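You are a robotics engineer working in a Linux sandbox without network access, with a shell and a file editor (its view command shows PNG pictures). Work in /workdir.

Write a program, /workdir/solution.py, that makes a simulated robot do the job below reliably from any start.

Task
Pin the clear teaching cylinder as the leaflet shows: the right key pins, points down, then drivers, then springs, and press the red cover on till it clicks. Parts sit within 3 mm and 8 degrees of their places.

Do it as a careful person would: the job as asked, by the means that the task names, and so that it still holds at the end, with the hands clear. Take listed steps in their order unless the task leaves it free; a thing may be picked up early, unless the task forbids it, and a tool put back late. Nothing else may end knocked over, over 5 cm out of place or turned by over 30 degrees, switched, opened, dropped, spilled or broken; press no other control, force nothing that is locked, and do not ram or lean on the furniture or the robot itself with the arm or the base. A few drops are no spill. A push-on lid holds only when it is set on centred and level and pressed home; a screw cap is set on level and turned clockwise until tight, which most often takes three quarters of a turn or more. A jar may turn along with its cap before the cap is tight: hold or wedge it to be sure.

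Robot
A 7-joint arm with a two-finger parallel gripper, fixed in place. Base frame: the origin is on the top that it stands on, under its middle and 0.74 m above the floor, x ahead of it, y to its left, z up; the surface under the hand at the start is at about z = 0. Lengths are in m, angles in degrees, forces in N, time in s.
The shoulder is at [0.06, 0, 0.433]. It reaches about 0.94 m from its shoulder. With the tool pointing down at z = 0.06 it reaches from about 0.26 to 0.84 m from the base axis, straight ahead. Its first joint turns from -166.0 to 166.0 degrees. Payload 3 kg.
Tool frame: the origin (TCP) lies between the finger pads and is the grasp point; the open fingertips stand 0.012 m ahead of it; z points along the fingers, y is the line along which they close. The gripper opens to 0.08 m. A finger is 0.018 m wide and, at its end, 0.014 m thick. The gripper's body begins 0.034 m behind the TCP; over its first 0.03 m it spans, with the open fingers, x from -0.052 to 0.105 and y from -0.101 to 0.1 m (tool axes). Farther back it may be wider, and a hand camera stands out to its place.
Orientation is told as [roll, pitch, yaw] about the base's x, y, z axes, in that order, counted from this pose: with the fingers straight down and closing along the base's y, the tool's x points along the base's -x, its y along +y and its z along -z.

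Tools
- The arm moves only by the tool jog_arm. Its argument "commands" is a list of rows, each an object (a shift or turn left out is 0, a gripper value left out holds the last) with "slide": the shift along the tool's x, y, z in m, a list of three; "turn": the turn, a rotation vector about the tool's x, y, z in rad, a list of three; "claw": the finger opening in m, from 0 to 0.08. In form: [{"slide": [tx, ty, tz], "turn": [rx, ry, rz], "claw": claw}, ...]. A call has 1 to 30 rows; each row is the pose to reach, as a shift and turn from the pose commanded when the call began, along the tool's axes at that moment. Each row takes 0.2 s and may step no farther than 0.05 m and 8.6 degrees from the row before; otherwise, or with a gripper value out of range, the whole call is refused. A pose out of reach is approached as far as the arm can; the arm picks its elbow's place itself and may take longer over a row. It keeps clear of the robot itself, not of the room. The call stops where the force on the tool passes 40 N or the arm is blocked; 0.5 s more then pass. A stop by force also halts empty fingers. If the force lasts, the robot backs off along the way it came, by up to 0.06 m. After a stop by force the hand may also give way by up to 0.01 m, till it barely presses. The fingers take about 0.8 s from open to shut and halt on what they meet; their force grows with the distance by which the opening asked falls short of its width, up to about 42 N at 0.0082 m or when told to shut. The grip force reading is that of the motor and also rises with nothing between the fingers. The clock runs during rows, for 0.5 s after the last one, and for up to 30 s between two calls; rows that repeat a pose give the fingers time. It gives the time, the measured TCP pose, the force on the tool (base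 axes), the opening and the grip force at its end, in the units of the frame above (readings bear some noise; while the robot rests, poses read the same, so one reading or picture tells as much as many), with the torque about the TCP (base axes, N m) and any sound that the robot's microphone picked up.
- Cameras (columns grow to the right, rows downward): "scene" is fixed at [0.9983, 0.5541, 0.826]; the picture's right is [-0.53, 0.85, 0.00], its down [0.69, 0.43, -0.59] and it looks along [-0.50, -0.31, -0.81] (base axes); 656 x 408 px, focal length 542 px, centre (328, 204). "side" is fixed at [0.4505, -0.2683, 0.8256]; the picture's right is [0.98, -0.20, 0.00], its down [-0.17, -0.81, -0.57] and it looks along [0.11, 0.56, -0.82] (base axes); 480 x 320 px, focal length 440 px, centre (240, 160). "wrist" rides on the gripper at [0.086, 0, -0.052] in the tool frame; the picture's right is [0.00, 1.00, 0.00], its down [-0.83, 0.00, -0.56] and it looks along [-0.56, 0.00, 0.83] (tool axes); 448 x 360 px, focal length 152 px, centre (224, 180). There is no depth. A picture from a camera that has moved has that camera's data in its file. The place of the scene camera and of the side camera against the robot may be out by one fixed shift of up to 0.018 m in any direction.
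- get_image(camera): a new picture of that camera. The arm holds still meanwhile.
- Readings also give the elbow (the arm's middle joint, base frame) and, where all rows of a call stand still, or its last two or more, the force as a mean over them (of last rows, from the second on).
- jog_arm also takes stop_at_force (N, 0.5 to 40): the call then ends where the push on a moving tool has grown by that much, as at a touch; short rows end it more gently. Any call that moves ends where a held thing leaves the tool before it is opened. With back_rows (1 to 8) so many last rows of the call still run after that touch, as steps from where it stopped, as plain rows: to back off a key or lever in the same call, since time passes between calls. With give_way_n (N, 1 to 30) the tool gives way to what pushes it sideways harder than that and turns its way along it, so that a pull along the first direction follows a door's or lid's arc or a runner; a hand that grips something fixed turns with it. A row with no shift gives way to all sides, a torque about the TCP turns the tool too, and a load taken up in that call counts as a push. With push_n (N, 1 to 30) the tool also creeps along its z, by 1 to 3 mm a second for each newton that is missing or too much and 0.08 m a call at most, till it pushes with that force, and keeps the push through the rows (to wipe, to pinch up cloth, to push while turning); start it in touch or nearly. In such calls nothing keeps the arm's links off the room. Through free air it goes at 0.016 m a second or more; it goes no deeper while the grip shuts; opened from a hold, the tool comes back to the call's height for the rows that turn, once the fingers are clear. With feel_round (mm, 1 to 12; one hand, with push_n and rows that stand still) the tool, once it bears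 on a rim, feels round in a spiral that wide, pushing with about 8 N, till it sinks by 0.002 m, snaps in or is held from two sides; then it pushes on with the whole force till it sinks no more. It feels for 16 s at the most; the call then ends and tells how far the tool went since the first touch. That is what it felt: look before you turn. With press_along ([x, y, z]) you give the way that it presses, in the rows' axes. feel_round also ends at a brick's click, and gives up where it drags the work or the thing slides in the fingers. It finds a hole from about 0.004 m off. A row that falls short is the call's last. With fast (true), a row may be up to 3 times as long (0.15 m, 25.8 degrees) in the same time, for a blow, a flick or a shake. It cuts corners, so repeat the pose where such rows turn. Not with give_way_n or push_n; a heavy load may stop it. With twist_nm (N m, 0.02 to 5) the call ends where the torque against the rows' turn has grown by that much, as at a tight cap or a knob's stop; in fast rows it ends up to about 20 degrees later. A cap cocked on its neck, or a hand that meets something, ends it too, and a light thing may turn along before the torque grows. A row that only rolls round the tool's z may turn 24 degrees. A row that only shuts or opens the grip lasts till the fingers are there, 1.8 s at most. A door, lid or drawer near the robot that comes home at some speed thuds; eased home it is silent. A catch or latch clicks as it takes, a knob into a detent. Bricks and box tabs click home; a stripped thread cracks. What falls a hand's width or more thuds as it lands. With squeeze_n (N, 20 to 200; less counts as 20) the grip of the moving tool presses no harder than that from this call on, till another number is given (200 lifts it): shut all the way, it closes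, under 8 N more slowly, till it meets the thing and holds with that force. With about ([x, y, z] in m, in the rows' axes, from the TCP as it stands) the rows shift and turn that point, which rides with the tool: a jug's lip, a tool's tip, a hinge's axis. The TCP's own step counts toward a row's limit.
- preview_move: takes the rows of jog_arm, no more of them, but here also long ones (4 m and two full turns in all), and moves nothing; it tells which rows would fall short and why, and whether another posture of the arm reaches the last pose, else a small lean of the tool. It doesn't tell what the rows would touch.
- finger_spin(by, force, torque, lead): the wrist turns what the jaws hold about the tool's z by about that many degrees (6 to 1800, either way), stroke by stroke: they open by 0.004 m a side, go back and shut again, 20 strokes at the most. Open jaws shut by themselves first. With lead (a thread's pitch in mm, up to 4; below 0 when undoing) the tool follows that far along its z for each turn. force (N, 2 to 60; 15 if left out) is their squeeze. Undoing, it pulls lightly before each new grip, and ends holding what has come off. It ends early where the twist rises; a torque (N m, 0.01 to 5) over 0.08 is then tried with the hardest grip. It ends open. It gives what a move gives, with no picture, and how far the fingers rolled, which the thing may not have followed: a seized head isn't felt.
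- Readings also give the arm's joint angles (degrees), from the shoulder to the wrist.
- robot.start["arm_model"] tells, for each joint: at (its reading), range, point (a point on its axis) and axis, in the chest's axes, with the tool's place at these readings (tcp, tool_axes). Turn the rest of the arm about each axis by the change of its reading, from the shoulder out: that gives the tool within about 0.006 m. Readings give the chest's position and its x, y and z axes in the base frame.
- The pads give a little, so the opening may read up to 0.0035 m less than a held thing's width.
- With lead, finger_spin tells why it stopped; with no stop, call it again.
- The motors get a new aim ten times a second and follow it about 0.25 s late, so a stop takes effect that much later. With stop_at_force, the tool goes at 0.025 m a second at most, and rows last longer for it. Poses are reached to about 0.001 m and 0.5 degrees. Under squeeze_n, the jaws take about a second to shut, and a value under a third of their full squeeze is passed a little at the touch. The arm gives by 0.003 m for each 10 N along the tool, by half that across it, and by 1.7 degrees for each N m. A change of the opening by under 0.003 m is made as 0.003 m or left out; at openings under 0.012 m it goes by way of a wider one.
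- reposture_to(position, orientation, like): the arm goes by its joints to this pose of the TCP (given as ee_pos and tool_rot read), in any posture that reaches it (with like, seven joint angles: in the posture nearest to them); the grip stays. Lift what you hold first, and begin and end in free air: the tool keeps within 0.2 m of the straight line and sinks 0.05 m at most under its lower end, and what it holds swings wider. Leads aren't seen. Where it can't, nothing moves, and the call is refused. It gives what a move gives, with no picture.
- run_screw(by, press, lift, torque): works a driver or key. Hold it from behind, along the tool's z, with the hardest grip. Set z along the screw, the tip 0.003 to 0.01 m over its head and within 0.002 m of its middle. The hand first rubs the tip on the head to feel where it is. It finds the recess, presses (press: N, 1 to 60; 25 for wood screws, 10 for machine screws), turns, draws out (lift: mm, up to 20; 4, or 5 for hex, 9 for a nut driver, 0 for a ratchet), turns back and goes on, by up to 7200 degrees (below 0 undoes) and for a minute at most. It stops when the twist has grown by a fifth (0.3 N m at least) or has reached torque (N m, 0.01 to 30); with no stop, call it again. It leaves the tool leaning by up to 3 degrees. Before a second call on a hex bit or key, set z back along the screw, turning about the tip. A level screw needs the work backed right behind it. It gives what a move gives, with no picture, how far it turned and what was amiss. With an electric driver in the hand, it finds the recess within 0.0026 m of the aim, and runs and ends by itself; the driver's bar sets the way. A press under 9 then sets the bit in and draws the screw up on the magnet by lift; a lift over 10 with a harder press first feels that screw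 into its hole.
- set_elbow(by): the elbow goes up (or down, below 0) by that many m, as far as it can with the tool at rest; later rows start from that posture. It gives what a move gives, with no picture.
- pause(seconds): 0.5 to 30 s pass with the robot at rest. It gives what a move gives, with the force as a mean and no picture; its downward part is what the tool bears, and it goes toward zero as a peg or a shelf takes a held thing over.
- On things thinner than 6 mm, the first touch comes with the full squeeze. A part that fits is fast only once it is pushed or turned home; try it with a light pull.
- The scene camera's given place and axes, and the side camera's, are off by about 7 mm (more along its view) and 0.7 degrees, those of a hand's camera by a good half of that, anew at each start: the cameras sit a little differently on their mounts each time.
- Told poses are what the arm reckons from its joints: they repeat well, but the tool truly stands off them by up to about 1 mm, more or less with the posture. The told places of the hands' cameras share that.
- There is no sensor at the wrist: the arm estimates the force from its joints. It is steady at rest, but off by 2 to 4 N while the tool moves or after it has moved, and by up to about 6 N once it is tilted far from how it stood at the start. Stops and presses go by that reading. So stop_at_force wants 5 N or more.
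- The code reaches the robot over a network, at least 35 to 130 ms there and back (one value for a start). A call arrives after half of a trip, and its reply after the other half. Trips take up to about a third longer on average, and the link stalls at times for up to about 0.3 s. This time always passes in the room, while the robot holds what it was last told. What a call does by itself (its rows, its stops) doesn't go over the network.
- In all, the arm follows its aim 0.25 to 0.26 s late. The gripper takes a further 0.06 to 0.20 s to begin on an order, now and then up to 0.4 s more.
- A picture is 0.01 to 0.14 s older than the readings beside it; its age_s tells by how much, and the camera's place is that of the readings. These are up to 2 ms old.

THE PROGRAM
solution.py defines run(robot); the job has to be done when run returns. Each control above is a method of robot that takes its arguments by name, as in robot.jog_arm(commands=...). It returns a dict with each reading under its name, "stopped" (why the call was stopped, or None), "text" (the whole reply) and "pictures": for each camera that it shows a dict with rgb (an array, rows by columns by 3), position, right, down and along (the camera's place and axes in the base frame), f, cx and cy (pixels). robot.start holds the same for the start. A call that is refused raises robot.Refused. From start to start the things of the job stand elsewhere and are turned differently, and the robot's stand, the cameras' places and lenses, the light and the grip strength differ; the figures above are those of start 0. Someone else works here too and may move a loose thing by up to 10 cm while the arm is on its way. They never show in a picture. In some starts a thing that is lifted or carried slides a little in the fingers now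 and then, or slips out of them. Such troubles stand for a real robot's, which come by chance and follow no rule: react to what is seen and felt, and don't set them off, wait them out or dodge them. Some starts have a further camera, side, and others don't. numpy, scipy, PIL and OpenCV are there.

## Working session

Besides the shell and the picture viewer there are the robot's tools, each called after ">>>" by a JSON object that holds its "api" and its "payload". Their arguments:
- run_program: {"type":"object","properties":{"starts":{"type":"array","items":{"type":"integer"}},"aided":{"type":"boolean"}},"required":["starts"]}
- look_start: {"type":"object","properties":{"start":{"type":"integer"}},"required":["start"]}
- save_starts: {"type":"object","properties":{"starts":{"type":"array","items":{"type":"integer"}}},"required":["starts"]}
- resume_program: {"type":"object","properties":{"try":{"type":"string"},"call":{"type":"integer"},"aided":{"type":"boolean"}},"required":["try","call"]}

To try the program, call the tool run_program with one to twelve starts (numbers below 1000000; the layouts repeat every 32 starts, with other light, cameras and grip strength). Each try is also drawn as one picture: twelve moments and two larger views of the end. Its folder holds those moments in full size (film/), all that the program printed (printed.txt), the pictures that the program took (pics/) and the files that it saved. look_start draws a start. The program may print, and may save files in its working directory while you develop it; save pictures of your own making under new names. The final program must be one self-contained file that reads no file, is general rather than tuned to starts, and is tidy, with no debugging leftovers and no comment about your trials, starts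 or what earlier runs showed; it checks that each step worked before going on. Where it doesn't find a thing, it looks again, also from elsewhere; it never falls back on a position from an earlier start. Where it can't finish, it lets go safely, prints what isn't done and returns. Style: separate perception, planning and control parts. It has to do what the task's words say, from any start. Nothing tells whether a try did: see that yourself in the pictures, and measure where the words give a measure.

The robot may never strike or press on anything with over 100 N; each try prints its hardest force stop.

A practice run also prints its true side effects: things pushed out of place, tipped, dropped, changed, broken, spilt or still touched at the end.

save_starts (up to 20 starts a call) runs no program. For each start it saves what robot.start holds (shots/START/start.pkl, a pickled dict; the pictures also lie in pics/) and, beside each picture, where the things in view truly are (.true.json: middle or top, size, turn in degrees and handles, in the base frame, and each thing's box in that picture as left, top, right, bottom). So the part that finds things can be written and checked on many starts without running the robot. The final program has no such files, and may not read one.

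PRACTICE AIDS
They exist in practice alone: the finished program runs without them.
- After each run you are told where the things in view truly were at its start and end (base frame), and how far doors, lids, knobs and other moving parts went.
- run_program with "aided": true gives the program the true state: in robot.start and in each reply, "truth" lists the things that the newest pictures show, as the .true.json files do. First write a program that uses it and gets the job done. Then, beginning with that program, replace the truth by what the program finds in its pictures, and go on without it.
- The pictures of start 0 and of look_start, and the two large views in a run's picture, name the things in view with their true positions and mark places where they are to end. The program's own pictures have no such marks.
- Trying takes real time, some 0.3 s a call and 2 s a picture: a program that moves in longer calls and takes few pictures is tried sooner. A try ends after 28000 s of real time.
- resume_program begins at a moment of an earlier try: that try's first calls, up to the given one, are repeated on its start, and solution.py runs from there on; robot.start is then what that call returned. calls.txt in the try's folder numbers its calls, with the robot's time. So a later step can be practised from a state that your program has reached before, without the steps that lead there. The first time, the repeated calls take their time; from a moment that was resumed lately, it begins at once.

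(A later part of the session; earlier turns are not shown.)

```bash
cd /workdir && cat src/q_job.py
```

```text
class GaveUp(Exception):
    """The job can't go on; the text says why."""


class Job:
    """The steps of the leaflet, each checked and, if need be, tried again."""

    def __init__(self, robot):
        self.arm = Arm(robot)
        self.bench = None
        self.steps = [(kind, n % 5) for n, kind in enumerate(KEY_PINS + ("driver",) * 5 + ("spring",) * 5)]
        self.surveys = 0
        self.taken_from = None  # the grasp of what is in the fingers

    def planner(self, without=None):
        return Planner(self.arm.kinematics, self.bench, without)

    def rise(self):
        return self.arm.move(self.arm.pose.at_height(max(TRAVEL_Z, self.arm.pose.p[2])))

    def travel(self, goal, claw=None, **load):
        """Go up, across and down to a pose.  False if the arm didn't get there."""
        way = self.planner().route(self.arm.pose, goal, **load)
        if way is None or (self.arm.pose.p[2] < TRAVEL_Z - 0.005 and not self.rise()):
            return False
        if not self.arm.move(*way[1:], claw=claw):
            return False
        self.arm.raise_elbow()
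        return goal.p[2] > TRAVEL_Z - 0.001 or self.arm.move(goal)

    # ---- Finding things ----

    def find_cylinder(self):
        """Find the cylinder from the room, then calibrate the hand camera on it."""
        arm = self.arm
        arm.move(arm.pose.at_height(max(0.31, arm.pose.p[2])))
        room = [View(arm.robot.start["pictures"]["scene"])]
        for _ in range(3):
            places = [found for view in room for found in search_cylinder(view, view.on_level(view.centre, 0.05), 0.4, 2)]
            for _, place in sorted(places, key=lambda found: -found[0])[:2]:
                shots = self.circle_cylinder(place, room)
                if shots:
                    return shots
            arm.move(arm.kinematics.unwound(Pose(0.35 * heading(arm.kinematics.bearing(arm.pose.p)) + 0.45 * UP, arm.pose.yaw)))
            room = arm.look_from_room()
        raise GaveUp("the cylinder was not found")

    def circle_cylinder(self, place, room):
        """Pictures of the cylinder from four sides; None if it isn't at that place."""
        arm, bearing = self.arm, self.arm.kinematics.bearing(place.at([0, 0, 0]))
        if not arm.move(arm.kinematics.unwound(Pose(place.at([0, 0, 0.30]), bearing))):
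            return None
        overview = arm.shoot()
        score, place = search_cylinder(hand_view(*overview, arm.mount), [place.x, place.y], 0.12)[0]
        if score < 0.15:
            return None
        shots = []
        for swing in np.radians([-90, 0, 90, 180]):
            arm.move(arm.kinematics.unwound(Pose(place.at([0, 0, 0.20]), bearing + swing)))
            arm.raise_elbow()
            shots.append(arm.shoot())
        fit = calibrate(shots, place)
        if fit is None:
            arm.move(arm.pose.at_height(0.31))
            return None
        arm.mount, place = fit
        views = [hand_view(*shot, arm.mount) for shot in shots + [overview]]
        self.bench = Bench(place, find_leaflet(views + room[:1], [place.x, place.y]))
        return shots

    def tour(self):
        """Pictures from points all round the cylinder; each tour takes other points."""
        cylinder, kinematics, shots = self.bench.cylinder, self.arm.kinematics, []
        spread, twist = ((1.0, 0.0), (1.4, 0.5), (0.75, -1.0), (1.2, -0.5))[self.surveys % 4]
        self.surveys += 1
        for angle in np.radians(np.arange(0, 360, 45)) + twist:
            point = cylinder.at([0.22 * spread * np.cos(angle), 0.13 * spread * np.sin(angle) - 0.045, 0])
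            bearing = kinematics.bearing(point)
            pose = self.planner().viewpoint(point - 0.03 * heading(bearing + twist), bearing + twist, 0.20)
            if pose and self.travel(pose, claw=0.08):
                shots.append(self.arm.shoot())
        return shots

    def survey(self, shots):
        """Bring the bench up to date from pictures taken all over it."""
        bench = self.bench
        centre, bench.cover = [bench.cylinder.x, bench.cylinder.y], None
        views = [hide_fixtures(hand_view(*shot, self.arm.mount), bench) for shot in shots]
        if not views:
            raise GaveUp("the arm can't get to where it sees the table")
        trays, strips = find_holders(views, bench.cylinder)
        bench.trays, bench.strips = max(trays, bench.trays, key=len), max(strips, bench.strips, key=len)
        bench.cover = search_cover(views, centre, 0.48, COVER_SIZE[2] / 2)
        parts = find_parts([hide_fixtures(view, bench) for view in views], bench, centre, 0.46)
        springs = sorted((part for part in parts if part.kind == "spring"), key=lambda part: -part.score)
        wanted = sum(kind == "spring" for kind, _ in self.steps)
        bench.parts = [part for part in parts if part.kind != "spring"] + springs[:wanted]

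    def prepare(self):
        shots = self.find_cylinder() + self.tour()
        self.arm.mount, self.bench.cylinder = calibrate(shots, self.bench.cylinder) or (self.arm.mount, self.bench.cylinder)
        self.survey(shots)

    def check_cylinder(self, view):
        """Bring the cylinder's place up to date from a view of its top."""
        cylinder = self.bench.cylinder
        if (view.origin - cylinder.at([0, 0, TOP_Z]))[2] < 0.05:
            return
        fit = fit_cylinder(view, cylinder, 0.008)
        if fit is None:
            fit = fit_cylinder(view, search_cylinder(view, [cylinder.x, cylinder.y], 0.12)[0][1], 0.004)
        if fit:
            self.bench.cylinder = min((fit[0], fit[0].reversed()), key=lambda p: abs(wrap(p.yaw - cylinder.yaw)))

    # ---- Pins and springs ----

    def candidates(self, kind):
        """The listed parts that may be of that kind, the likeliest first."""
        kinds = ("driver", "yellow") if kind == "driver" else (kind,)
        parts = [part for part in self.bench.parts if part.kind in kinds]
        parts.sort(key=lambda part: -part.yellowness if kind == "yellow" else -part.score)
        return parts[:1] if kind in KEY_PINS else parts

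    def choose(self, kind, index):
        """The grasp of a part of that kind, and the part as it is listed; None if there is none."""
        for part in self.candidates(kind):
            option = self.planner(part).grasp(part, index)
            if option:
                return option, part
        return None

    def approach(self, option, listed):
        """Look at a part from above and from near its grasp.  The grasp made exact, or None."""
        planner, part, views = self.planner(listed), option.part, []
        above = planner.viewpoint(part.centre, option.pose.yaw, 0.16)
        if above and self.travel(above, claw=option.gap):
            views.append(self.arm.look())
        if not self.travel(option.pose.moved(APPROACH * UP), claw=option.gap):
            return None
        if planner.in_sight(option.pose, part) or not views:
            views.append(self.arm.look())
        seen = refit_part(views, part, self.bench)
        self.bench.parts.remove(listed)
        if seen is None:
            return None
        exact = option.following(seen)
        if (np.linalg.norm(seen.centre - part.centre) > 0.004 or seen.axis @ part.axis < 0.98
                or planner.finger_room(exact.pose, exact.gap) < 0.0):
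            self.bench.parts.append(seen)
            return None
        return exact

    def holds(self, width):
        return -0.0035 < self.arm.gap - width < 0.0015

    def lift(self):
        """Draw what is held out of its place, and up.  False if it was lost."""
        return self.arm.move(self.arm.pose.moved(0.015 * UP), self.arm.pose.at_height(TRAVEL_Z))

    def release(self, gap):
        self.arm.grip(gap)
        self.taken_from = None
        self.rise()

    def pick(self, option):
        """Take a part and lift it.  The part in the tool's frame, or None."""
        arm = self.arm
        if arm.lower(option.pose, force=8, step=0.004) or arm.pose.p[2] < option.pose.p[2] + 0.002:
            arm.grip(0.0, squeeze_n=25 if option.part.stands else 35)
            held, self.taken_from = arm.pose.holding(option.part), option
            if self.holds(option.width) and self.lift():
                return held
        return None

    def insert(self, held, index):
        """Carry a held part to a chamber and let it in.  False if it didn't get there."""
        arm = self.arm
        mouth = self.planner().over_chamber(index, held, arm.pose)
        if mouth is None or not self.travel(mouth.at_height(TRAVEL_Z)):
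            return False
        for attempt in range(4):
            self.check_cylinder(arm.look())
            if not self.holds(2 * RADIUS):
                return False
            mouth = mouth.placing(held.foot, self.bench.cylinder.at(chamber(index)))
            inside = mouth.at_height(TOP_Z + tips_below(mouth.pitch) + 0.0015)
            arm.lower(mouth.moved(0.003 * UP), force=7, step=0.004)
            if not arm.lower(inside) and self.holds(2 * RADIUS):
                arm.feel_round(4 + attempt, 6)
            if arm.pose.p[2] < inside.p[2] + 0.002 and self.holds(2 * RADIUS):
                self.release(0.021)
                return True
            self.rise()
        return False

    def is_in(self, kind, index):
        """Whether a part is seen in its chamber, from where the hand is or else from the front."""
        for attempt in range(2):
            front = attempt and self.planner().over_chamber(index, Part(kind, 0.01 * UP, -UP), self.arm.pose)
            if not attempt or (front and self.travel(front.at_height(TRAVEL_Z - 0.02), claw=0.03)):
                view = self.arm.look()
                self.check_cylinder(view)
                if shows_in_chamber(view, seated(kind, index, self.bench.cylinder)):
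                    return True
        return False

    def let_go(self):
        """Put what is in the fingers back where it came from, and lift the hand."""
        arm, option, self.taken_from = self.arm, self.taken_from, None
        if option and arm.gap > 0.008 and arm.pose.p[2] > option.pose.p[2] + 0.003:
            if self.travel(option.pose.moved(APPROACH * UP)):
                arm.lower(option.pose, step=0.003)
        if option:
            arm.grip(max(option.gap, arm.gap + 0.006))
        self.rise()

    def free_up(self, kind):
        """Lay a part that lies in too tight a place down in the open."""
        for part in self.candidates(kind):
            plan = None if part.stands else self.planner(part).rescue(part)
            if plan:
                option = self.approach(plan[0], part)
                if option and self.pick(option):
                    self.taken_from = replace(option, pose=plan[1])
                self.let_go()
                return

    def all_on_table(self, kind):
        """Whether as many parts of a kind are in sight as are still to go in."""
        sure = [part for part in self.candidates(kind) if kind != "spring" or part.score > 0.3]
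        return len(sure) >= sum(step[0] == kind for step in self.steps)

    def fill(self, kind, index):
        """Get one part into a chamber."""
        for _ in range(12):
            choice = self.choose(kind, index)
            if choice is None:
                self.free_up(kind)
                self.survey(self.tour())
                continue
            option = self.approach(*choice)
            if option is None:
                continue
            held = self.pick(option)
            let_in = bool(held) and self.insert(held, index)
            if let_in and self.is_in(kind, index):
                return
            self.let_go()
            self.survey(self.tour())
            if held and not self.all_on_table(kind) and (let_in or self.is_in(kind, index)):
                return
        raise GaveUp(f"no {kind} could be put into chamber {index + 1}")

    # ---- The cover ----

    def find_cover(self):
        """Look for the cover on the cylinder, else all over the table."""
        cylinder = self.bench.cylinder
        seat = Solid(cylinder.at([0, 0, COVER_SEAT_Z]), cylinder.axes)
        if self.travel(self.planner().on_cover(seat, 0.0).at_height(0.20), claw=0.08):
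            view = self.arm.look()
            guess = refit_cover(view, seat) or search_cover([view], seat.centre, 0.16, COVER_SEAT_Z + 0.004)
            self.bench.cover = guess and refit_cover(view, guess)
        if self.bench.cover is None:
            self.survey(self.tour())

    def approach_cover(self, pose, gap):
        """Look at the cover from above a pose that was planned for it.  The pose made exact, or None."""
        planned = self.bench.cover
        if not self.travel(pose.moved(APPROACH * UP), claw=gap):
            return None
        seen = self.bench.cover = refit_cover(self.arm.look(), planned)
        if seen is None or np.abs(seen.at(COVER_CORNERS) - planned.at(COVER_CORNERS)).max() > 0.006:
            return None
        swing = wrap(seen.flat.yaw - planned.flat.yaw)
        return replace(pose, p=seen.centre + turn("z", swing) @ (pose.p - planned.centre), yaw=pose.yaw + swing)

    def drag_cover(self, start, end):
        """Draw the cover over the table with the fingertips, to where it can be taken."""
        arm, touch = self.arm, self.approach_cover(start, 0.0)
        if touch:
            arm.lower(touch.moved(0.002 * UP), force=8, step=0.004)
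            arm.bear_down([arm.pose] * 8, 8)
            arm.bear_down(arm.pose.towards(end.moved(arm.pose.p - start.p), 0.004, np.radians(2)), 8)
            arm.move(arm.pose.moved(APPROACH * UP))
            self.bench.cover = search_cover([arm.look()], arm.pose.p, 0.12, COVER_SIZE[2] / 2)

    def take_cover(self, option):
        """Pick the cover up.  Its place in the tool's frame, or None."""
        arm, pose = self.arm, self.approach_cover(option.pose, option.gap)
        if pose is None:
            return None
        cover, self.bench.cover = self.bench.cover, None
        arm.lower(pose, force=8, step=0.004)
        arm.grip(0.0, squeeze_n=200)
        held, self.taken_from = arm.pose.relative(cover), replace(option, pose=pose)
        return held if self.holds(COVER_SIZE[1]) and self.lift() else None

    def see_held_cover(self, held, view):
        """The cover in the tool's frame, as it may have slid or tipped in the fingers."""
        guess = self.arm.pose.carrying(held)
        seen = fit_cover([view], guess, IN_HAND) or fit_cover([view], guess, ANYHOW)
        return self.arm.pose.relative(seen) if seen else held

    def seat_cover(self, held):
        """Carry the held cover to the cylinder, slip it over the top and let go of it there."""
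        arm = self.arm
        load = np.r_[finger_points(COVER_SIZE[1]), held.at(box_surface(-COVER_SIZE / 2, COVER_SIZE / 2, 0.011))]
        for attempt in range(6):
            seat, aside = self.planner().over_top(held, arm.pose), -0.055 * self.bench.cylinder.axes[:, 1]
            if seat is None or not self.travel(seat.moved(aside).at_height(TRAVEL_Z), load=load):
                return
            view = arm.look()
            held = self.see_held_cover(held, view)
            view.hide(arm.pose.carrying(held).at(COVER_CORNERS * [1.02, 1.1, 1.2]))
            self.check_cylinder(view)
            seat = self.planner().over_top(held, arm.pose)
            if seat is None or not self.holds(COVER_SIZE[1]) or not arm.move(seat.at_height(TRAVEL_Z)):
                return
            arm.lower(seat.moved(0.011 * UP), force=8, step=0.004)
            arm.lower(seat, force=6, step=0.001)
            for feel in (False, True):
                if feel:
                    arm.feel_round(3 + attempt, 8)
                if not self.holds(COVER_SIZE[1]):
                    return
                held = self.see_held_cover(held, arm.look())
                if arm.has_clicked or is_down(arm.pose.carrying(held), self.bench.cylinder):
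                    self.release(0.046)
                    return

    def press_cover(self):
        """Press on the seated cover, harder each time, till it clicks."""
        arm = self.arm
        for along, forces in ((0.0, (15, 25, 33, 40)), (-0.035, (25, 35)), (0.035, (25, 35))):
            rest = self.planner().on_cover(self.bench.cover, along)
            if arm.has_clicked or not self.travel(rest.moved(0.008 * UP), claw=0.0):
                break
            for force in forces:
                arm.lower(rest.moved(-0.016 * UP), force=force, step=0.001)
                arm.move(rest.moved(0.004 * UP))
                if arm.has_clicked:
                    break
        self.bench.cover = None

    def move_cover(self, may_drag):
        """Take the cover to the cylinder or, where it is awkward to take, a bit nearer."""
        cover = self.bench.cover
        planner = self.planner(cover)
        grasp = planner.cover_grasp(cover)
        stroke = planner.cover_drag(cover, grasp) if may_drag or not grasp else None
        if stroke:
            self.drag_cover(*stroke)
        elif grasp:
            held = self.take_cover(grasp)
            if held:
                self.seat_cover(held)
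        else:
            self.bench.cover = None
        self.let_go()

    def put_cover_on(self):
        """Do what the cover's place calls for, till it has clicked and is seen to be on."""
        self.arm.has_clicked, presses = False, 0
        for attempt in range(20):
            cover, cylinder = self.bench.cover, self.bench.cylinder
            if cover is None:
                self.find_cover()
            elif self.arm.has_clicked and cover.centre[2] > TOP_Z - 0.01:
                return
            elif not is_down(cover, cylinder):
                self.arm.has_clicked = False
                self.move_cover(may_drag=attempt < 5 and cover.centre[2] < BOARD_Z)
            elif presses < 2:
                presses += 1
                self.press_cover()
            else:
                raise GaveUp("the cover is on but did not click")
        raise GaveUp("the cover could not be put on")

    def work(self):
        self.prepare()
        while self.steps:
            self.fill(*self.steps[0])
            del self.steps[0]
        self.put_cover_on()

    def stand_clear(self):
        self.let_go()
        self.arm.move(self.arm.pose.at_height(max(0.25, self.arm.pose.p[2])))


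def run(robot):
    job = Job(robot)
    try:
        job.work()
        print("Done: the key pins, drivers and springs are in, and the cover has clicked.")
    except (GaveUp, robot.Refused) as reason:
        left = [f"{kind} in chamber {index + 1}" for kind, index in job.steps] + ["the cover"]
        print(f"Stopped: {reason}. Not done: {', '.join(left)}.")
    finally:
        job.stand_clear()
```

```bash
cd /workdir && cat src/m_plan.py src/n_plan.py
```

```text
# =============================================================================
# Planning
# =============================================================================

FINGERS_DOWN = np.diag([-1.0, 1.0, -1.0])
FINGER_REACH, FINGER_HALF_WIDTH, FINGER_THICKNESS = 0.012, 0.009, 0.014
CAMERA_PLACE = np.array([0.086, 0.0, -0.052])
CAMERA_AXES = turn("zy", np.radians([90, -34.2]))
FOREARM = np.array([(0, -0.02, 0.064), (0, 0.03, 0.064), (0, 0.08, 0.064),  # balls: back from the wrist, aside, radius
                    (0.07, 0.08, 0.06), (0.14, 0.06, 0.06), (0.21, 0.02, 0.07), (0.28, 0, 0.07), (0.36, 0, 0.11)])
STAND_SIZE = np.array([0.39, 0.41, 0.11])  # the plate that the arm is bolted to
TRAVEL_Z = 0.18                            # a held part clears the cylinder with the TCP this high
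APPROACH = 0.035                           # from so far above a grasp the camera takes its last look
HANDY = 0.9                                # a grasp of the cover that costs less is near its middle and upright


@dataclass
class Pose:
    """A pose of the tool.  Pitch above zero raises the camera's side; yaw is not wrapped."""
    p: np.ndarray
    yaw: float
    pitch: float = 0.0
    roll: float = 0.0

    @property
    def axes(self):
        return turn("xyz", [self.roll, self.pitch, self.yaw]) @ FINGERS_DOWN

    def at(self, local):
        return np.asarray(local) @ self.axes.T + self.p

    def local(self, points):
        return (np.asarray(points) - self.p) @ self.axes

    def moved(self, shift):
        return replace(self, p=self.p + shift)

    def at_height(self, z):
        return replace(self, p=np.array([self.p[0], self.p[1], z]))

    def placing(self, local, point):
        """The pose with these axes that has a point of the tool at a given place."""
        return replace(self, p=point - self.axes @ local)

    def holding(self, part):
        """A part in the tool's frame."""
        return replace(part, centre=self.local(part.centre), axis=part.axis @ self.axes)

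    def carrying(self, solid):
        """Where a solid that is given in the tool's frame is."""
        return Solid(self.at(solid.centre), self.axes @ solid.axes)

    def relative(self, solid):
        return Solid(self.local(solid.centre), self.axes.T @ solid.axes)

    def towards(self, other, step, angle_step):
        """Evenly spaced poses from here (left out) to another pose."""
        start, end = (np.r_[q.p, q.yaw, q.pitch, q.roll] for q in (self, other))
        way = end - start
        count = int(max(np.linalg.norm(way[:3]) / step, np.linalg.norm(way[3:]) / angle_step)) + 1
        return [Pose(x[:3], *x[3:]) for x in start + way * np.arange(1, count + 1)[:, None] / count]


class Kinematics:
    """The arm's joints, from the model that the robot gives."""

    def __init__(self, start):
        model, chest = start["arm_model"], np.array(start["chest axes"]).T
        origin = np.array(start["chest position"])
        self.zero, self.limits = np.radians(model["at"]), np.radians(model["range"])
        self.points = np.array(model["point"]) @ chest.T + origin
        self.axes = unit(np.array(model["axis"]) @ chest.T)
        self.tcp, self.tool = chest @ model["tcp"] + origin, chest @ np.array(model["tool_axes"]).T

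    def bearing(self, point):
        """The direction of a point, seen from the first joint."""
        return np.arctan2(point[1] - self.points[0, 1], point[0] - self.points[0, 0])

    def unwound(self, pose):
        """The same pose, with its yaw counted so that the last joint lies within its range."""
        middle = self.bearing(pose.p) - self.limits[6].mean()
        return replace(pose, yaw=middle + wrap(pose.yaw - middle))

    def forward(self, joints):
        turns = Rotation.from_rotvec(self.axes * (joints - self.zero)[:, None]).as_matrix()
        rotation, shift, points, axes = np.eye(3), np.zeros(3), [], []
        for point, axis, step in zip(self.points, self.axes, turns):
            points.append(rotation @ point + shift)
            axes.append(rotation @ axis)
            shift, rotation = shift + rotation @ (point - step @ point), rotation @ step
        return rotation @ self.tcp + shift, rotation @ self.tool, np.array(points), np.array(axes)

    def too_far(self, pose):
        """Whether the wrist can't get to a pose even with the arm stretched."""
        shoulder, elbow, wrist = self.points[[1, 3, 5]]
        near, far = (wrist - self.tcp) @ self.tool, pose.local(shoulder)
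        needed = np.hypot(np.hypot(*far[:2]) - np.hypot(*near[:2]), far[2] - near[2])
        return needed > np.linalg.norm(elbow - shoulder) + np.linalg.norm(wrist - elbow)

    def solve(self, pose, spare=0.1):
        """Joint angles for a pose, elbow up and with some turn to spare in the last; None if there are none."""
        if self.too_far(pose):
            return None
        bearing, goal = self.bearing(pose.p), pose.axes
        joints = np.array([bearing, 0.7, 0.0, 2.0, 0.0, 0.5, bearing - pose.yaw])
        low, high = self.limits[:, 0] + 0.05, self.limits[:, 1] - 0.05
        low[3], low[6], high[6] = np.radians(36), low[6] + spare, high[6] - spare
        for _ in range(40):
            joints = np.clip(joints, low, high)
            tcp, tool, points, axes = self.forward(joints)
            error = np.r_[pose.p - tcp, 0.3 * Rotation.from_matrix(goal @ tool.T).as_rotvec()]
            if np.linalg.norm(error) < 3e-4:
                return joints
            jacobian = np.r_[np.cross(axes, tcp - points).T, 0.3 * axes.T] * [1, 1, 0.4, 1, 1, 1, 1]
            step = jacobian.T @ np.linalg.solve(jacobian @ jacobian.T + 1e-4 * np.eye(6), error)
            joints = joints + step * [1, 1, 0.4, 1, 1, 1, 1] * min(1.0, 0.4 / np.abs(step).max())
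        return None

    def swivel(self, joints):
        """How far the elbow has swung from its highest place."""
        shoulder, elbow, wrist = self.forward(joints)[2][[1, 3, 5]]
        line = unit(wrist - shoulder)
        out = unit(np.cross(line, np.cross(elbow - shoulder, line)))
        return np.arcsin(out @ unit(np.cross(UP, line)))

    def links(self, joints):
        """Balls (centres, radii) that hold the wrist and the forearm."""
        _, _, points, axes = self.forward(joints)
        return points[4] + FOREARM[:, :2] @ [-axes[4], axes[5]], FOREARM[:, 2]


def box_surface(low, high, spacing):
    """Points on the faces of a box."""
    counts = np.ceil((np.array(high) - low) / spacing).astype(int) + 1
    cells = np.indices(counts).reshape(3, -1).T
    cells = cells[((cells == 0) | (cells == counts - 1)).any(1)]
    return low + cells / (counts - 1) * (np.array(high) - low)


HAND_BODY = np.concatenate([box_surface(*box) for box in (
    ((-0.020, -0.102, -0.050), (0.020, 0.102, -0.034), 0.010),  # palm
    ((-0.032, -0.104, -0.125), (0.032, 0.104, -0.050), 0.018),
    ((-0.053, -0.017, -0.083), (-0.025, 0.017, -0.045), 0.010),  # block on its back
    ((0.070, -0.015, -0.084), (0.106, 0.015, -0.047), 0.010),   # camera
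    ((0.030, -0.010, -0.095), (0.070, 0.010, -0.065), 0.015),
    ((-0.075, -0.075, -0.150), (0.050, 0.050, -0.105), 0.025),  # wrist
    ((-0.050, -0.050, -0.270), (0.050, 0.050, -0.150), 0.025))])
FINGER = np.concatenate([
    box_surface((-FINGER_HALF_WIDTH, 0, -0.009), (FINGER_HALF_WIDTH, FINGER_THICKNESS, FINGER_REACH), 0.004),
    box_surface((-0.010, 0.010, -0.019), (0.010, 0.021, -0.009), 0.006),
    box_surface((-0.011, 0.012, -0.034), (0.011, 0.027, -0.019), 0.008)])


def finger_points(gap):
    finger = FINGER + [0, gap / 2, 0]
    return np.r_[finger, finger * [1, -1, 1]]


class Obstacles:
    """Boxes, and round bars along a box's x axis, that the arm has to keep off."""

    def __init__(self):
        self.centres, self.axes, self.halves = np.zeros((0, 3)), np.zeros((0, 3, 3)), np.zeros((0, 3))
        self.is_round = np.zeros(0, bool)

    def add(self, centre, axes, size, is_round=False):
        self.centres, self.axes = np.r_[self.centres, [centre]], np.r_[self.axes, [axes]]
        self.halves, self.is_round = np.r_[self.halves, [np.array(size) / 2]], np.r_[self.is_round, is_round]

    def add_bar(self, centre, axes, length, radius):
        self.add(centre, axes, [length, 2 * radius, 2 * radius], is_round=True)

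    def add_block(self, place, size, height):
        self.add(place.at([0, 0, height / 2]), place.axes, [size[0], size[1], height])

    def distances(self, points, which=slice(None)):
        """For each point, how far off the nearest obstacle is (below zero inside one)."""
        local, bars = np.abs((points - self.centres[which, None]) @ self.axes[which]), self.is_round[which]
        local[bars, :, 1], local[bars, :, 2] = np.hypot(local[bars, :, 1], local[bars, :, 2]), 0.0
        local -= self.halves[which, None]
        distance = np.linalg.norm(np.maximum(local, 0), axis=2) + np.minimum(local.max(2), 0)
        return distance.min(0, initial=1.0)

    def clearance(self, points, enough=0.025):
        """The least distance of the points from the obstacles, if it is under `enough`."""
        low, high = points.min(0), points.max(0)
        extents = (np.abs(self.axes) @ self.halves[..., None])[..., 0]
        near = (np.abs(self.centres - (low + high) / 2) < extents + (high - low) / 2 + enough).all(1)
        return min(self.distances(points, near).min(), enough)


def obstacles_on(bench, without=None):
    """All that the arm may meet, but for the one thing that it goes for."""
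    boxes, cylinder = Obstacles(), bench.cylinder
    boxes.add([0.5, 0, -0.1], np.eye(3), [4, 4, 0.2])
    boxes.add_block(Flat(-0.03, 0.04, 0.0), STAND_SIZE, STAND_SIZE[2])
    boxes.add_block(cylinder, OUTLINE + 0.002, TOP_Z)
    boxes.add_bar(cylinder.at(BARREL_CENTRE), cylinder.axes, BARREL_LENGTH, BARREL_RADIUS)
    boxes.add_bar(cylinder.at(BOW_CENTRE), turn("z", cylinder.yaw + np.pi / 2), 0.010, BOW_RADIUS + 0.001)
    for place, size in bench.boards:
        boxes.add_block(place, size, BOARD_Z)
    back = cylinder.local(leaflet_corners(bench.leaflet))[:, 1].max() + 0.03 if bench.leaflet else 0.38
    boxes.add(cylinder.at([0, back + 0.5, 0]), cylinder.axes, [4, 1, 4])  # the wall behind the leaflet
    if bench.leaflet:
        axes = bench.leaflet.axes @ turn("x", -LEAFLET_LEAN)
        middle = leaflet_corners(bench.leaflet).mean(0) + 0.06 * axes[:, 1]
        boxes.add(middle, axes, [LEAFLET_SIZE[0] + 0.01, 0.124, LEAFLET_SIZE[1] + 0.01])
    if bench.cover and bench.cover is not without:
        boxes.add(bench.cover.centre, bench.cover.axes, COVER_SIZE + [0.002, 0.002, 0])
    for part in bench.parts:
        if part is not without and (part.kind != "spring" or part.score > 0.3):
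            boxes.add_bar(part.centre, part.axes[:, ::-1], part.length, RADIUS)
    return boxes


def tips_below(pitch):
    """How far the fingers' lowest corner lies under the TCP."""
    return FINGER_REACH * np.cos(pitch) + FINGER_HALF_WIDTH * abs(np.sin(pitch))


def lowest_corner(pose):
    return np.array([-np.sign(pose.pitch) * FINGER_HALF_WIDTH, 0.0, FINGER_REACH])


@dataclass
class Option:
    """A pose to work in, with the fingers' opening on the way there."""
    pose: Pose
    gap: float
    cost: float
    part: Part = None
    width: float = 2 * RADIUS  # of what comes between the fingers

    def following(self, part):
        """The same grasp for the part as it is seen now, a little off the place planned for."""
        swing = 0.0 if part.stands else np.arctan2(np.cross(self.part.axis, part.axis)[2], self.part.axis @ part.axis)
        place = part.centre + turn("z", swing) @ (self.pose.p - self.part.centre)
        return replace(self, pose=replace(self.pose, p=place, yaw=self.pose.yaw + swing), part=part)


class Planner:
    """Chooses poses and ways that the arm can reach without touching anything."""

    def __init__(self, kinematics, bench, without=None):
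        self.kinematics, self.bench = kinematics, bench
        self.obstacles = obstacles_on(bench, without)

    def body_room(self, pose):
        return self.obstacles.clearance(pose.at(HAND_BODY))

    def finger_room(self, pose, gap):
        return self.obstacles.clearance(pose.at(finger_points(gap)))

    def reaches(self, pose, spare=0.1):
        joints = self.kinematics.solve(pose, spare)
        if joints is None:
            return False
        centres, radii = self.kinematics.links(joints)
        return bool((self.obstacles.distances(centres) > radii).all())

    def is_free(self, pose):
        return self.body_room(pose) > 0.015 and self.finger_room(pose, 0.08) > 0.02 and self.reaches(pose)

    def in_sight(self, pose, part):
        """Whether nothing stands between the camera and a part, just before it is taken."""
        camera = pose.moved(APPROACH * UP).at(CAMERA_PLACE)
        ray = part.centre + np.linspace(0.15, 1, 12)[:, None] * (camera - part.centre)
        return self.obstacles.distances(ray).min() > 0.006

    def viewpoint(self, point, yaw, height):
        """A free pose with the camera straight above a point, near a yaw and a height; or None."""
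        choices = sorted(itertools.product((0, 0.03, 0.06, 0.10), np.radians(np.arange(-150, 181, 30))),
                         key=lambda choice: 15 * choice[0] + abs(choice[1]))
        poses = (self.kinematics.unwound(Pose(UP, yaw + swing).placing(CAMERA_PLACE, point).at_height(height + rise))
                 for rise, swing in choices)
        return next((pose for pose in poses if self.is_free(pose)), None)

    def cheapest(self, options, count=1):
        """The best of the options that are in reach from above, with tight room counted in."""
        rated = []
        for option in sorted(options, key=lambda o: o.cost):
            if len(rated) >= count and option.cost > rated[count - 1].cost:
                break
            pose = option.pose
            fingers = self.finger_room(pose, option.gap)
            if fingers < 0.0008 or self.body_room(pose) < 0.002:
                continue
            way_up = pose.towards(pose.at_height(max(TRAVEL_Z, pose.p[2])), 0.03, 1.0)
            body = min(self.body_room(above) for above in [pose] + way_up)
            if body > 0.002 and self.reaches(pose) and self.reaches(way_up[-1]):
                tightness = 4 * max(0.0, 1 - body / 0.018) ** 2 + 3 * max(0.0, 1 - fingers / 0.0028) ** 2
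                blind = 0.0 if option.part is None or self.in_sight(pose, option.part) else 2.0
                rated = sorted(rated + [replace(option, cost=option.cost + tightness + blind)], key=lambda o: o.cost)
        return rated[:count]

    def option(self, pose, gap, cost, part=None):
        """A pose as an option, dearer where the last joint is far from the middle of its range."""
        pose = self.kinematics.unwound(pose)
        wound = (self.kinematics.bearing(pose.p) - pose.yaw + 0.5) / np.pi
        return Option(pose, gap, cost + 0.2 * wound ** 2, part)

    def best(self, options):
        return next(iter(self.cheapest(options)), None)

    def standing_grasps(self, part):
        """Ways to take an upright part by its upper end."""
        lowest = max(part.head[2] - 0.014, part.foot[2] + 0.0095)
        options = []
        for yaw, pitch, gap, rise in itertools.product(
                np.radians(np.arange(0, 360, 7.5)), np.radians([0, -7, 7, -15, 15, -25, 25, 35]),
                (0.028, 0.021), (0.0, 0.004)):
            pose = Pose(part.centre, yaw, pitch).placing([0, 0, 0.004], part.centre)
            options.append(self.option(pose.at_height(lowest + rise + tips_below(pitch)), gap,
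                                       2.5 * abs(pitch) + 100 * (0.028 - gap) + 100 * rise, part))
        return options

    def lying_grasps(self, part):
        """Ways to take a lying part at a slant, so that a quarter turn of the hand stands it up."""
        ends = [part] if part.kind in KEY_PINS else [part, replace(part, axis=-part.axis)]
        options = []
        for end, pitch, gap, stick_out in itertools.product(
                ends, np.radians([45, 37, 30, 22, -15, -22, -28]), (0.028, 0.021), (0.007, 0.005)):
            toward_head = np.arctan2(end.axis[1], end.axis[0])
            upright = pitch - np.sign(pitch) * np.pi / 2
            stick_out += (end.length - LENGTH["driver"]) / 2
            point = end.foot + (tips_below(upright) + stick_out) * end.axis
            height = part.centre[2] - RADIUS + 0.002 + tips_below(pitch)
            pose = Pose(point, toward_head + (0.0 if pitch > 0 else np.pi), pitch).at_height(height)
            options.append(self.option(pose, gap, abs(upright) + 100 * (0.028 - gap) - 50 * stick_out, end))
        return options

    def grasp(self, part, index):
        """The best way to take a part from which it can go into a chamber; None if there is none."""
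        options = self.cheapest(self.standing_grasps(part), 3) if part.stands else self.cheapest(self.lying_grasps(part), 12)
        for option in options:
            mouth = self.over_chamber(index, option.pose.holding(option.part), option.pose)
            if mouth and self.route(option.pose, mouth):
                return option
        return None

    def rescue(self, part):
        """A grasp that lifts a lying part out of a tight place, and a pose that lays it down in the open."""
        options = []
        for quarter, skew, pitch, offset, play in itertools.product(
                range(4), np.radians([0, -15, 15]), np.radians([0, -15, 15, -30, 30, 45]),
                (0, -0.004, 0.004, -0.007, 0.007), (0.010, 0.005)):
            width = part.length if quarter % 2 else 2 * RADIUS
            pose = Pose(UP, np.arctan2(part.axis[1], part.axis[0]) + quarter * np.pi / 2 + skew, pitch)
            pose = pose.placing([offset - FINGER_HALF_WIDTH * pitch / np.radians(45), 0, FINGER_REACH], part.centre)
            pose = pose.at_height(part.centre[2] - RADIUS + 0.002 + tips_below(pitch))
            cost = abs(pitch) + 5 * abs(skew) + 150 * abs(offset) - 100 * play + quarter % 2
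            options.append(replace(self.option(pose, width + play + 0.02 * abs(skew), cost, part), width=width))
        grasp = self.best(options)
        if grasp is None:
            return None
        spots = self.bench.cylinder.at(grid(np.arange(-0.3, 0.31, 0.02), np.arange(-0.3, -0.11, 0.02), [0.1]))
        room = np.min([self.obstacles.distances(spots * [1, 1, 0] + [0, 0, 0.04] + side)
                       for side in 0.03 * CIRCLE[::3]], 0)
        for spot in spots[np.argsort(0.02 * np.abs(np.hypot(spots[:, 0], spots[:, 1]) - 0.55) - room)][:30]:
            shift = np.r_[spot[:2], RADIUS] - part.centre
            pose = self.kinematics.unwound(grasp.pose.moved(shift))
            if self.body_room(pose) > 0.002 and self.reaches(pose) and self.grasp(part.moved(shift), 2):
                return grasp, pose
        return None

    def cover_grasp(self, cover):
        """How to take the cover by its long sides; None if there is no way."""
        options = []
        for side, along, pitch, gap in itertools.product(
                (0, np.pi), (0, -0.012, 0.012, -0.035, 0.035), np.radians([0, -10, 10, -20, 20, 30]), (0.048, 0.040)):
            point = cover.at([along, 0, 0])
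            pose = Pose(UP, cover.flat.yaw + side, pitch).placing([0, 0, 0.008], point)
            cost = 40 * abs(along) + 2 * abs(pitch) + 3 * pitch ** 2 + 40 * (0.048 - gap)
            options.append(self.option(pose.at_height(point[2] - 0.004 + tips_below(pitch)), gap, cost))
        return self.best(options)

    def cover_touches(self, cover):
        """Poses with a corner of the shut fingers on the cover's top."""
        outward, options = self.kinematics.bearing(cover.centre), []
        middle = cover.at([0, 0, COVER_SIZE[2] / 2]) - 0.008 * heading(outward)
        for swing, along, lean, way in itertools.product(
                np.radians([0, -25, 25, -50, 50]), (0, -0.02, 0.02), np.radians([10, 16, 20, 24, 28, 35]), (-1, 1)):
            pose = Pose(UP, outward + swing + np.pi * (way > 0), way * lean)
            options.append(self.option(pose.placing(lowest_corner(pose), middle + along * cover.axes[:, 0]),
                                       0.0, 30 * abs(along) + abs(swing) + lean))
        return [option.pose for option in self.cheapest(options, 6)]

    def cover_drag(self, cover, grasp):
        """The first and the last pose of a stroke after which the cover has a better grasp; or None."""
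        if grasp and grasp.cost < HANDY:
            return None
        to_beat = grasp.cost - 0.3 if grasp else np.inf
        outward, touches = self.kinematics.bearing(cover.centre), self.cover_touches(cover)
        top = cover.at(box_surface([-1, -1, 0] * COVER_SIZE / 2, COVER_SIZE / 2, 0.006))
        stroke = None
        for length, swing in itertools.product((0.045, 0.07, 0.025), np.radians([0, -30, 30, -60, 60, -90, 90])):
            shift = -length * heading(outward + swing)
            if any(self.obstacles.clearance(top + share * shift) < 0.005 for share in (0.4, 0.8, 1.2)):
                continue
            for touch, share in itertools.product(touches, (0.1, 0.5, 1.0)):
                corner = lowest_corner(touch)
                end = replace(touch, pitch=share * touch.pitch).placing(corner, touch.at(corner) + shift)
                if all(self.body_room(pose) > 0.004 and self.reaches(pose) for pose in touch.towards(end, 0.025, 1.0)):
                    after = self.cover_grasp(cover.moved(0.8 * shift))
                    cost = after.cost if after else 20 - length * np.cos(swing)
                    if cost < to_beat:
                        to_beat, stroke = cost, (touch, end)
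                    break
            if to_beat < HANDY and stroke:
                break
        return stroke

    def over_top(self, held, near):
        """The pose that has the held cover (in the tool's frame) seated on the cylinder; or None."""
        cylinder, poses = self.bench.cylinder, []
        for side in (0, np.pi):
            roll, pitch, yaw = Rotation.from_matrix(
                turn("z", cylinder.yaw + side) @ held.axes.T @ FINGERS_DOWN).as_euler("xyz")
            pose = Pose(UP, yaw, pitch, roll).placing(held.centre, cylinder.at([0, 0, COVER_SEAT_Z]))
            poses.append(self.kinematics.unwound(pose))
        return min(filter(self.reaches, poses), key=lambda pose: abs(pose.yaw - near.yaw), default=None)

    def on_cover(self, cover, along):
        """The pose in which the shut fingers rest on the cover, that far from its middle."""
        point = cover.at([along, 0, COVER_SIZE[2] / 2]) + FINGER_REACH * UP
        options = [self.option(Pose(point, cover.flat.yaw + side), 0.0, 0.0) for side in (0, np.pi)]
        return min(options, key=lambda option: option.cost).pose

    def over_chamber(self, index, held, near):
        """The pose that stands a held part (in the tool's frame) upright on a chamber's mouth."""
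        cylinder, options = self.bench.cylinder, []
        pitch = np.arctan2(held.axis[0], -held.axis[2])
        for side, swing in itertools.product((-1, 1), np.radians([0, -20, 20, -40, 40, -60, 60])):
            pose = Pose(UP, cylinder.yaw + side * np.pi / 2 + swing, pitch)
            option = self.option(pose.placing(held.foot, cylinder.at(chamber(index))), 0.024, abs(swing))
            options.append(replace(option, cost=option.cost + 0.1 * abs(option.pose.yaw - near.yaw)))
        best = self.best(options)
        return best and best.pose

    def route(self, start, goal, load=finger_points(0.03)):
        """Poses to pass in free air, from above one pose to above another; None if no way is found."""
        start, goal = (pose.at_height(max(TRAVEL_Z, pose.p[2])) for pose in (start, goal))
        halfway = Pose((start.p + goal.p) / 2, (start.yaw + goal.yaw) / 2, (start.pitch + goal.pitch) / 2)
        detours = [[], [halfway.moved(0.05 * heading(self.kinematics.bearing(halfway.p)))]]
        for height in (0.23, 0.30):
            up, down = start.at_height(max(height, start.p[2])), goal.at_height(max(height, goal.p[2]))
            central = replace(halfway, p=self.bench.cylinder.at([0, -0.04, height]))
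            detours += [[up, down], [central], [replace(start, p=central.p), replace(goal, p=central.p)]]
        for detour in detours:
            stops = [start] + detour + [goal]
            way = [pose for a, b in zip(stops, stops[1:]) for pose in a.towards(b, 0.03, np.radians(15))]
            if all(self.obstacles.clearance(pose.at(np.r_[HAND_BODY, load])) > 0.008 and self.reaches(pose, -0.1)
                   for pose in way[:-1]):
                return stops
        return None
```

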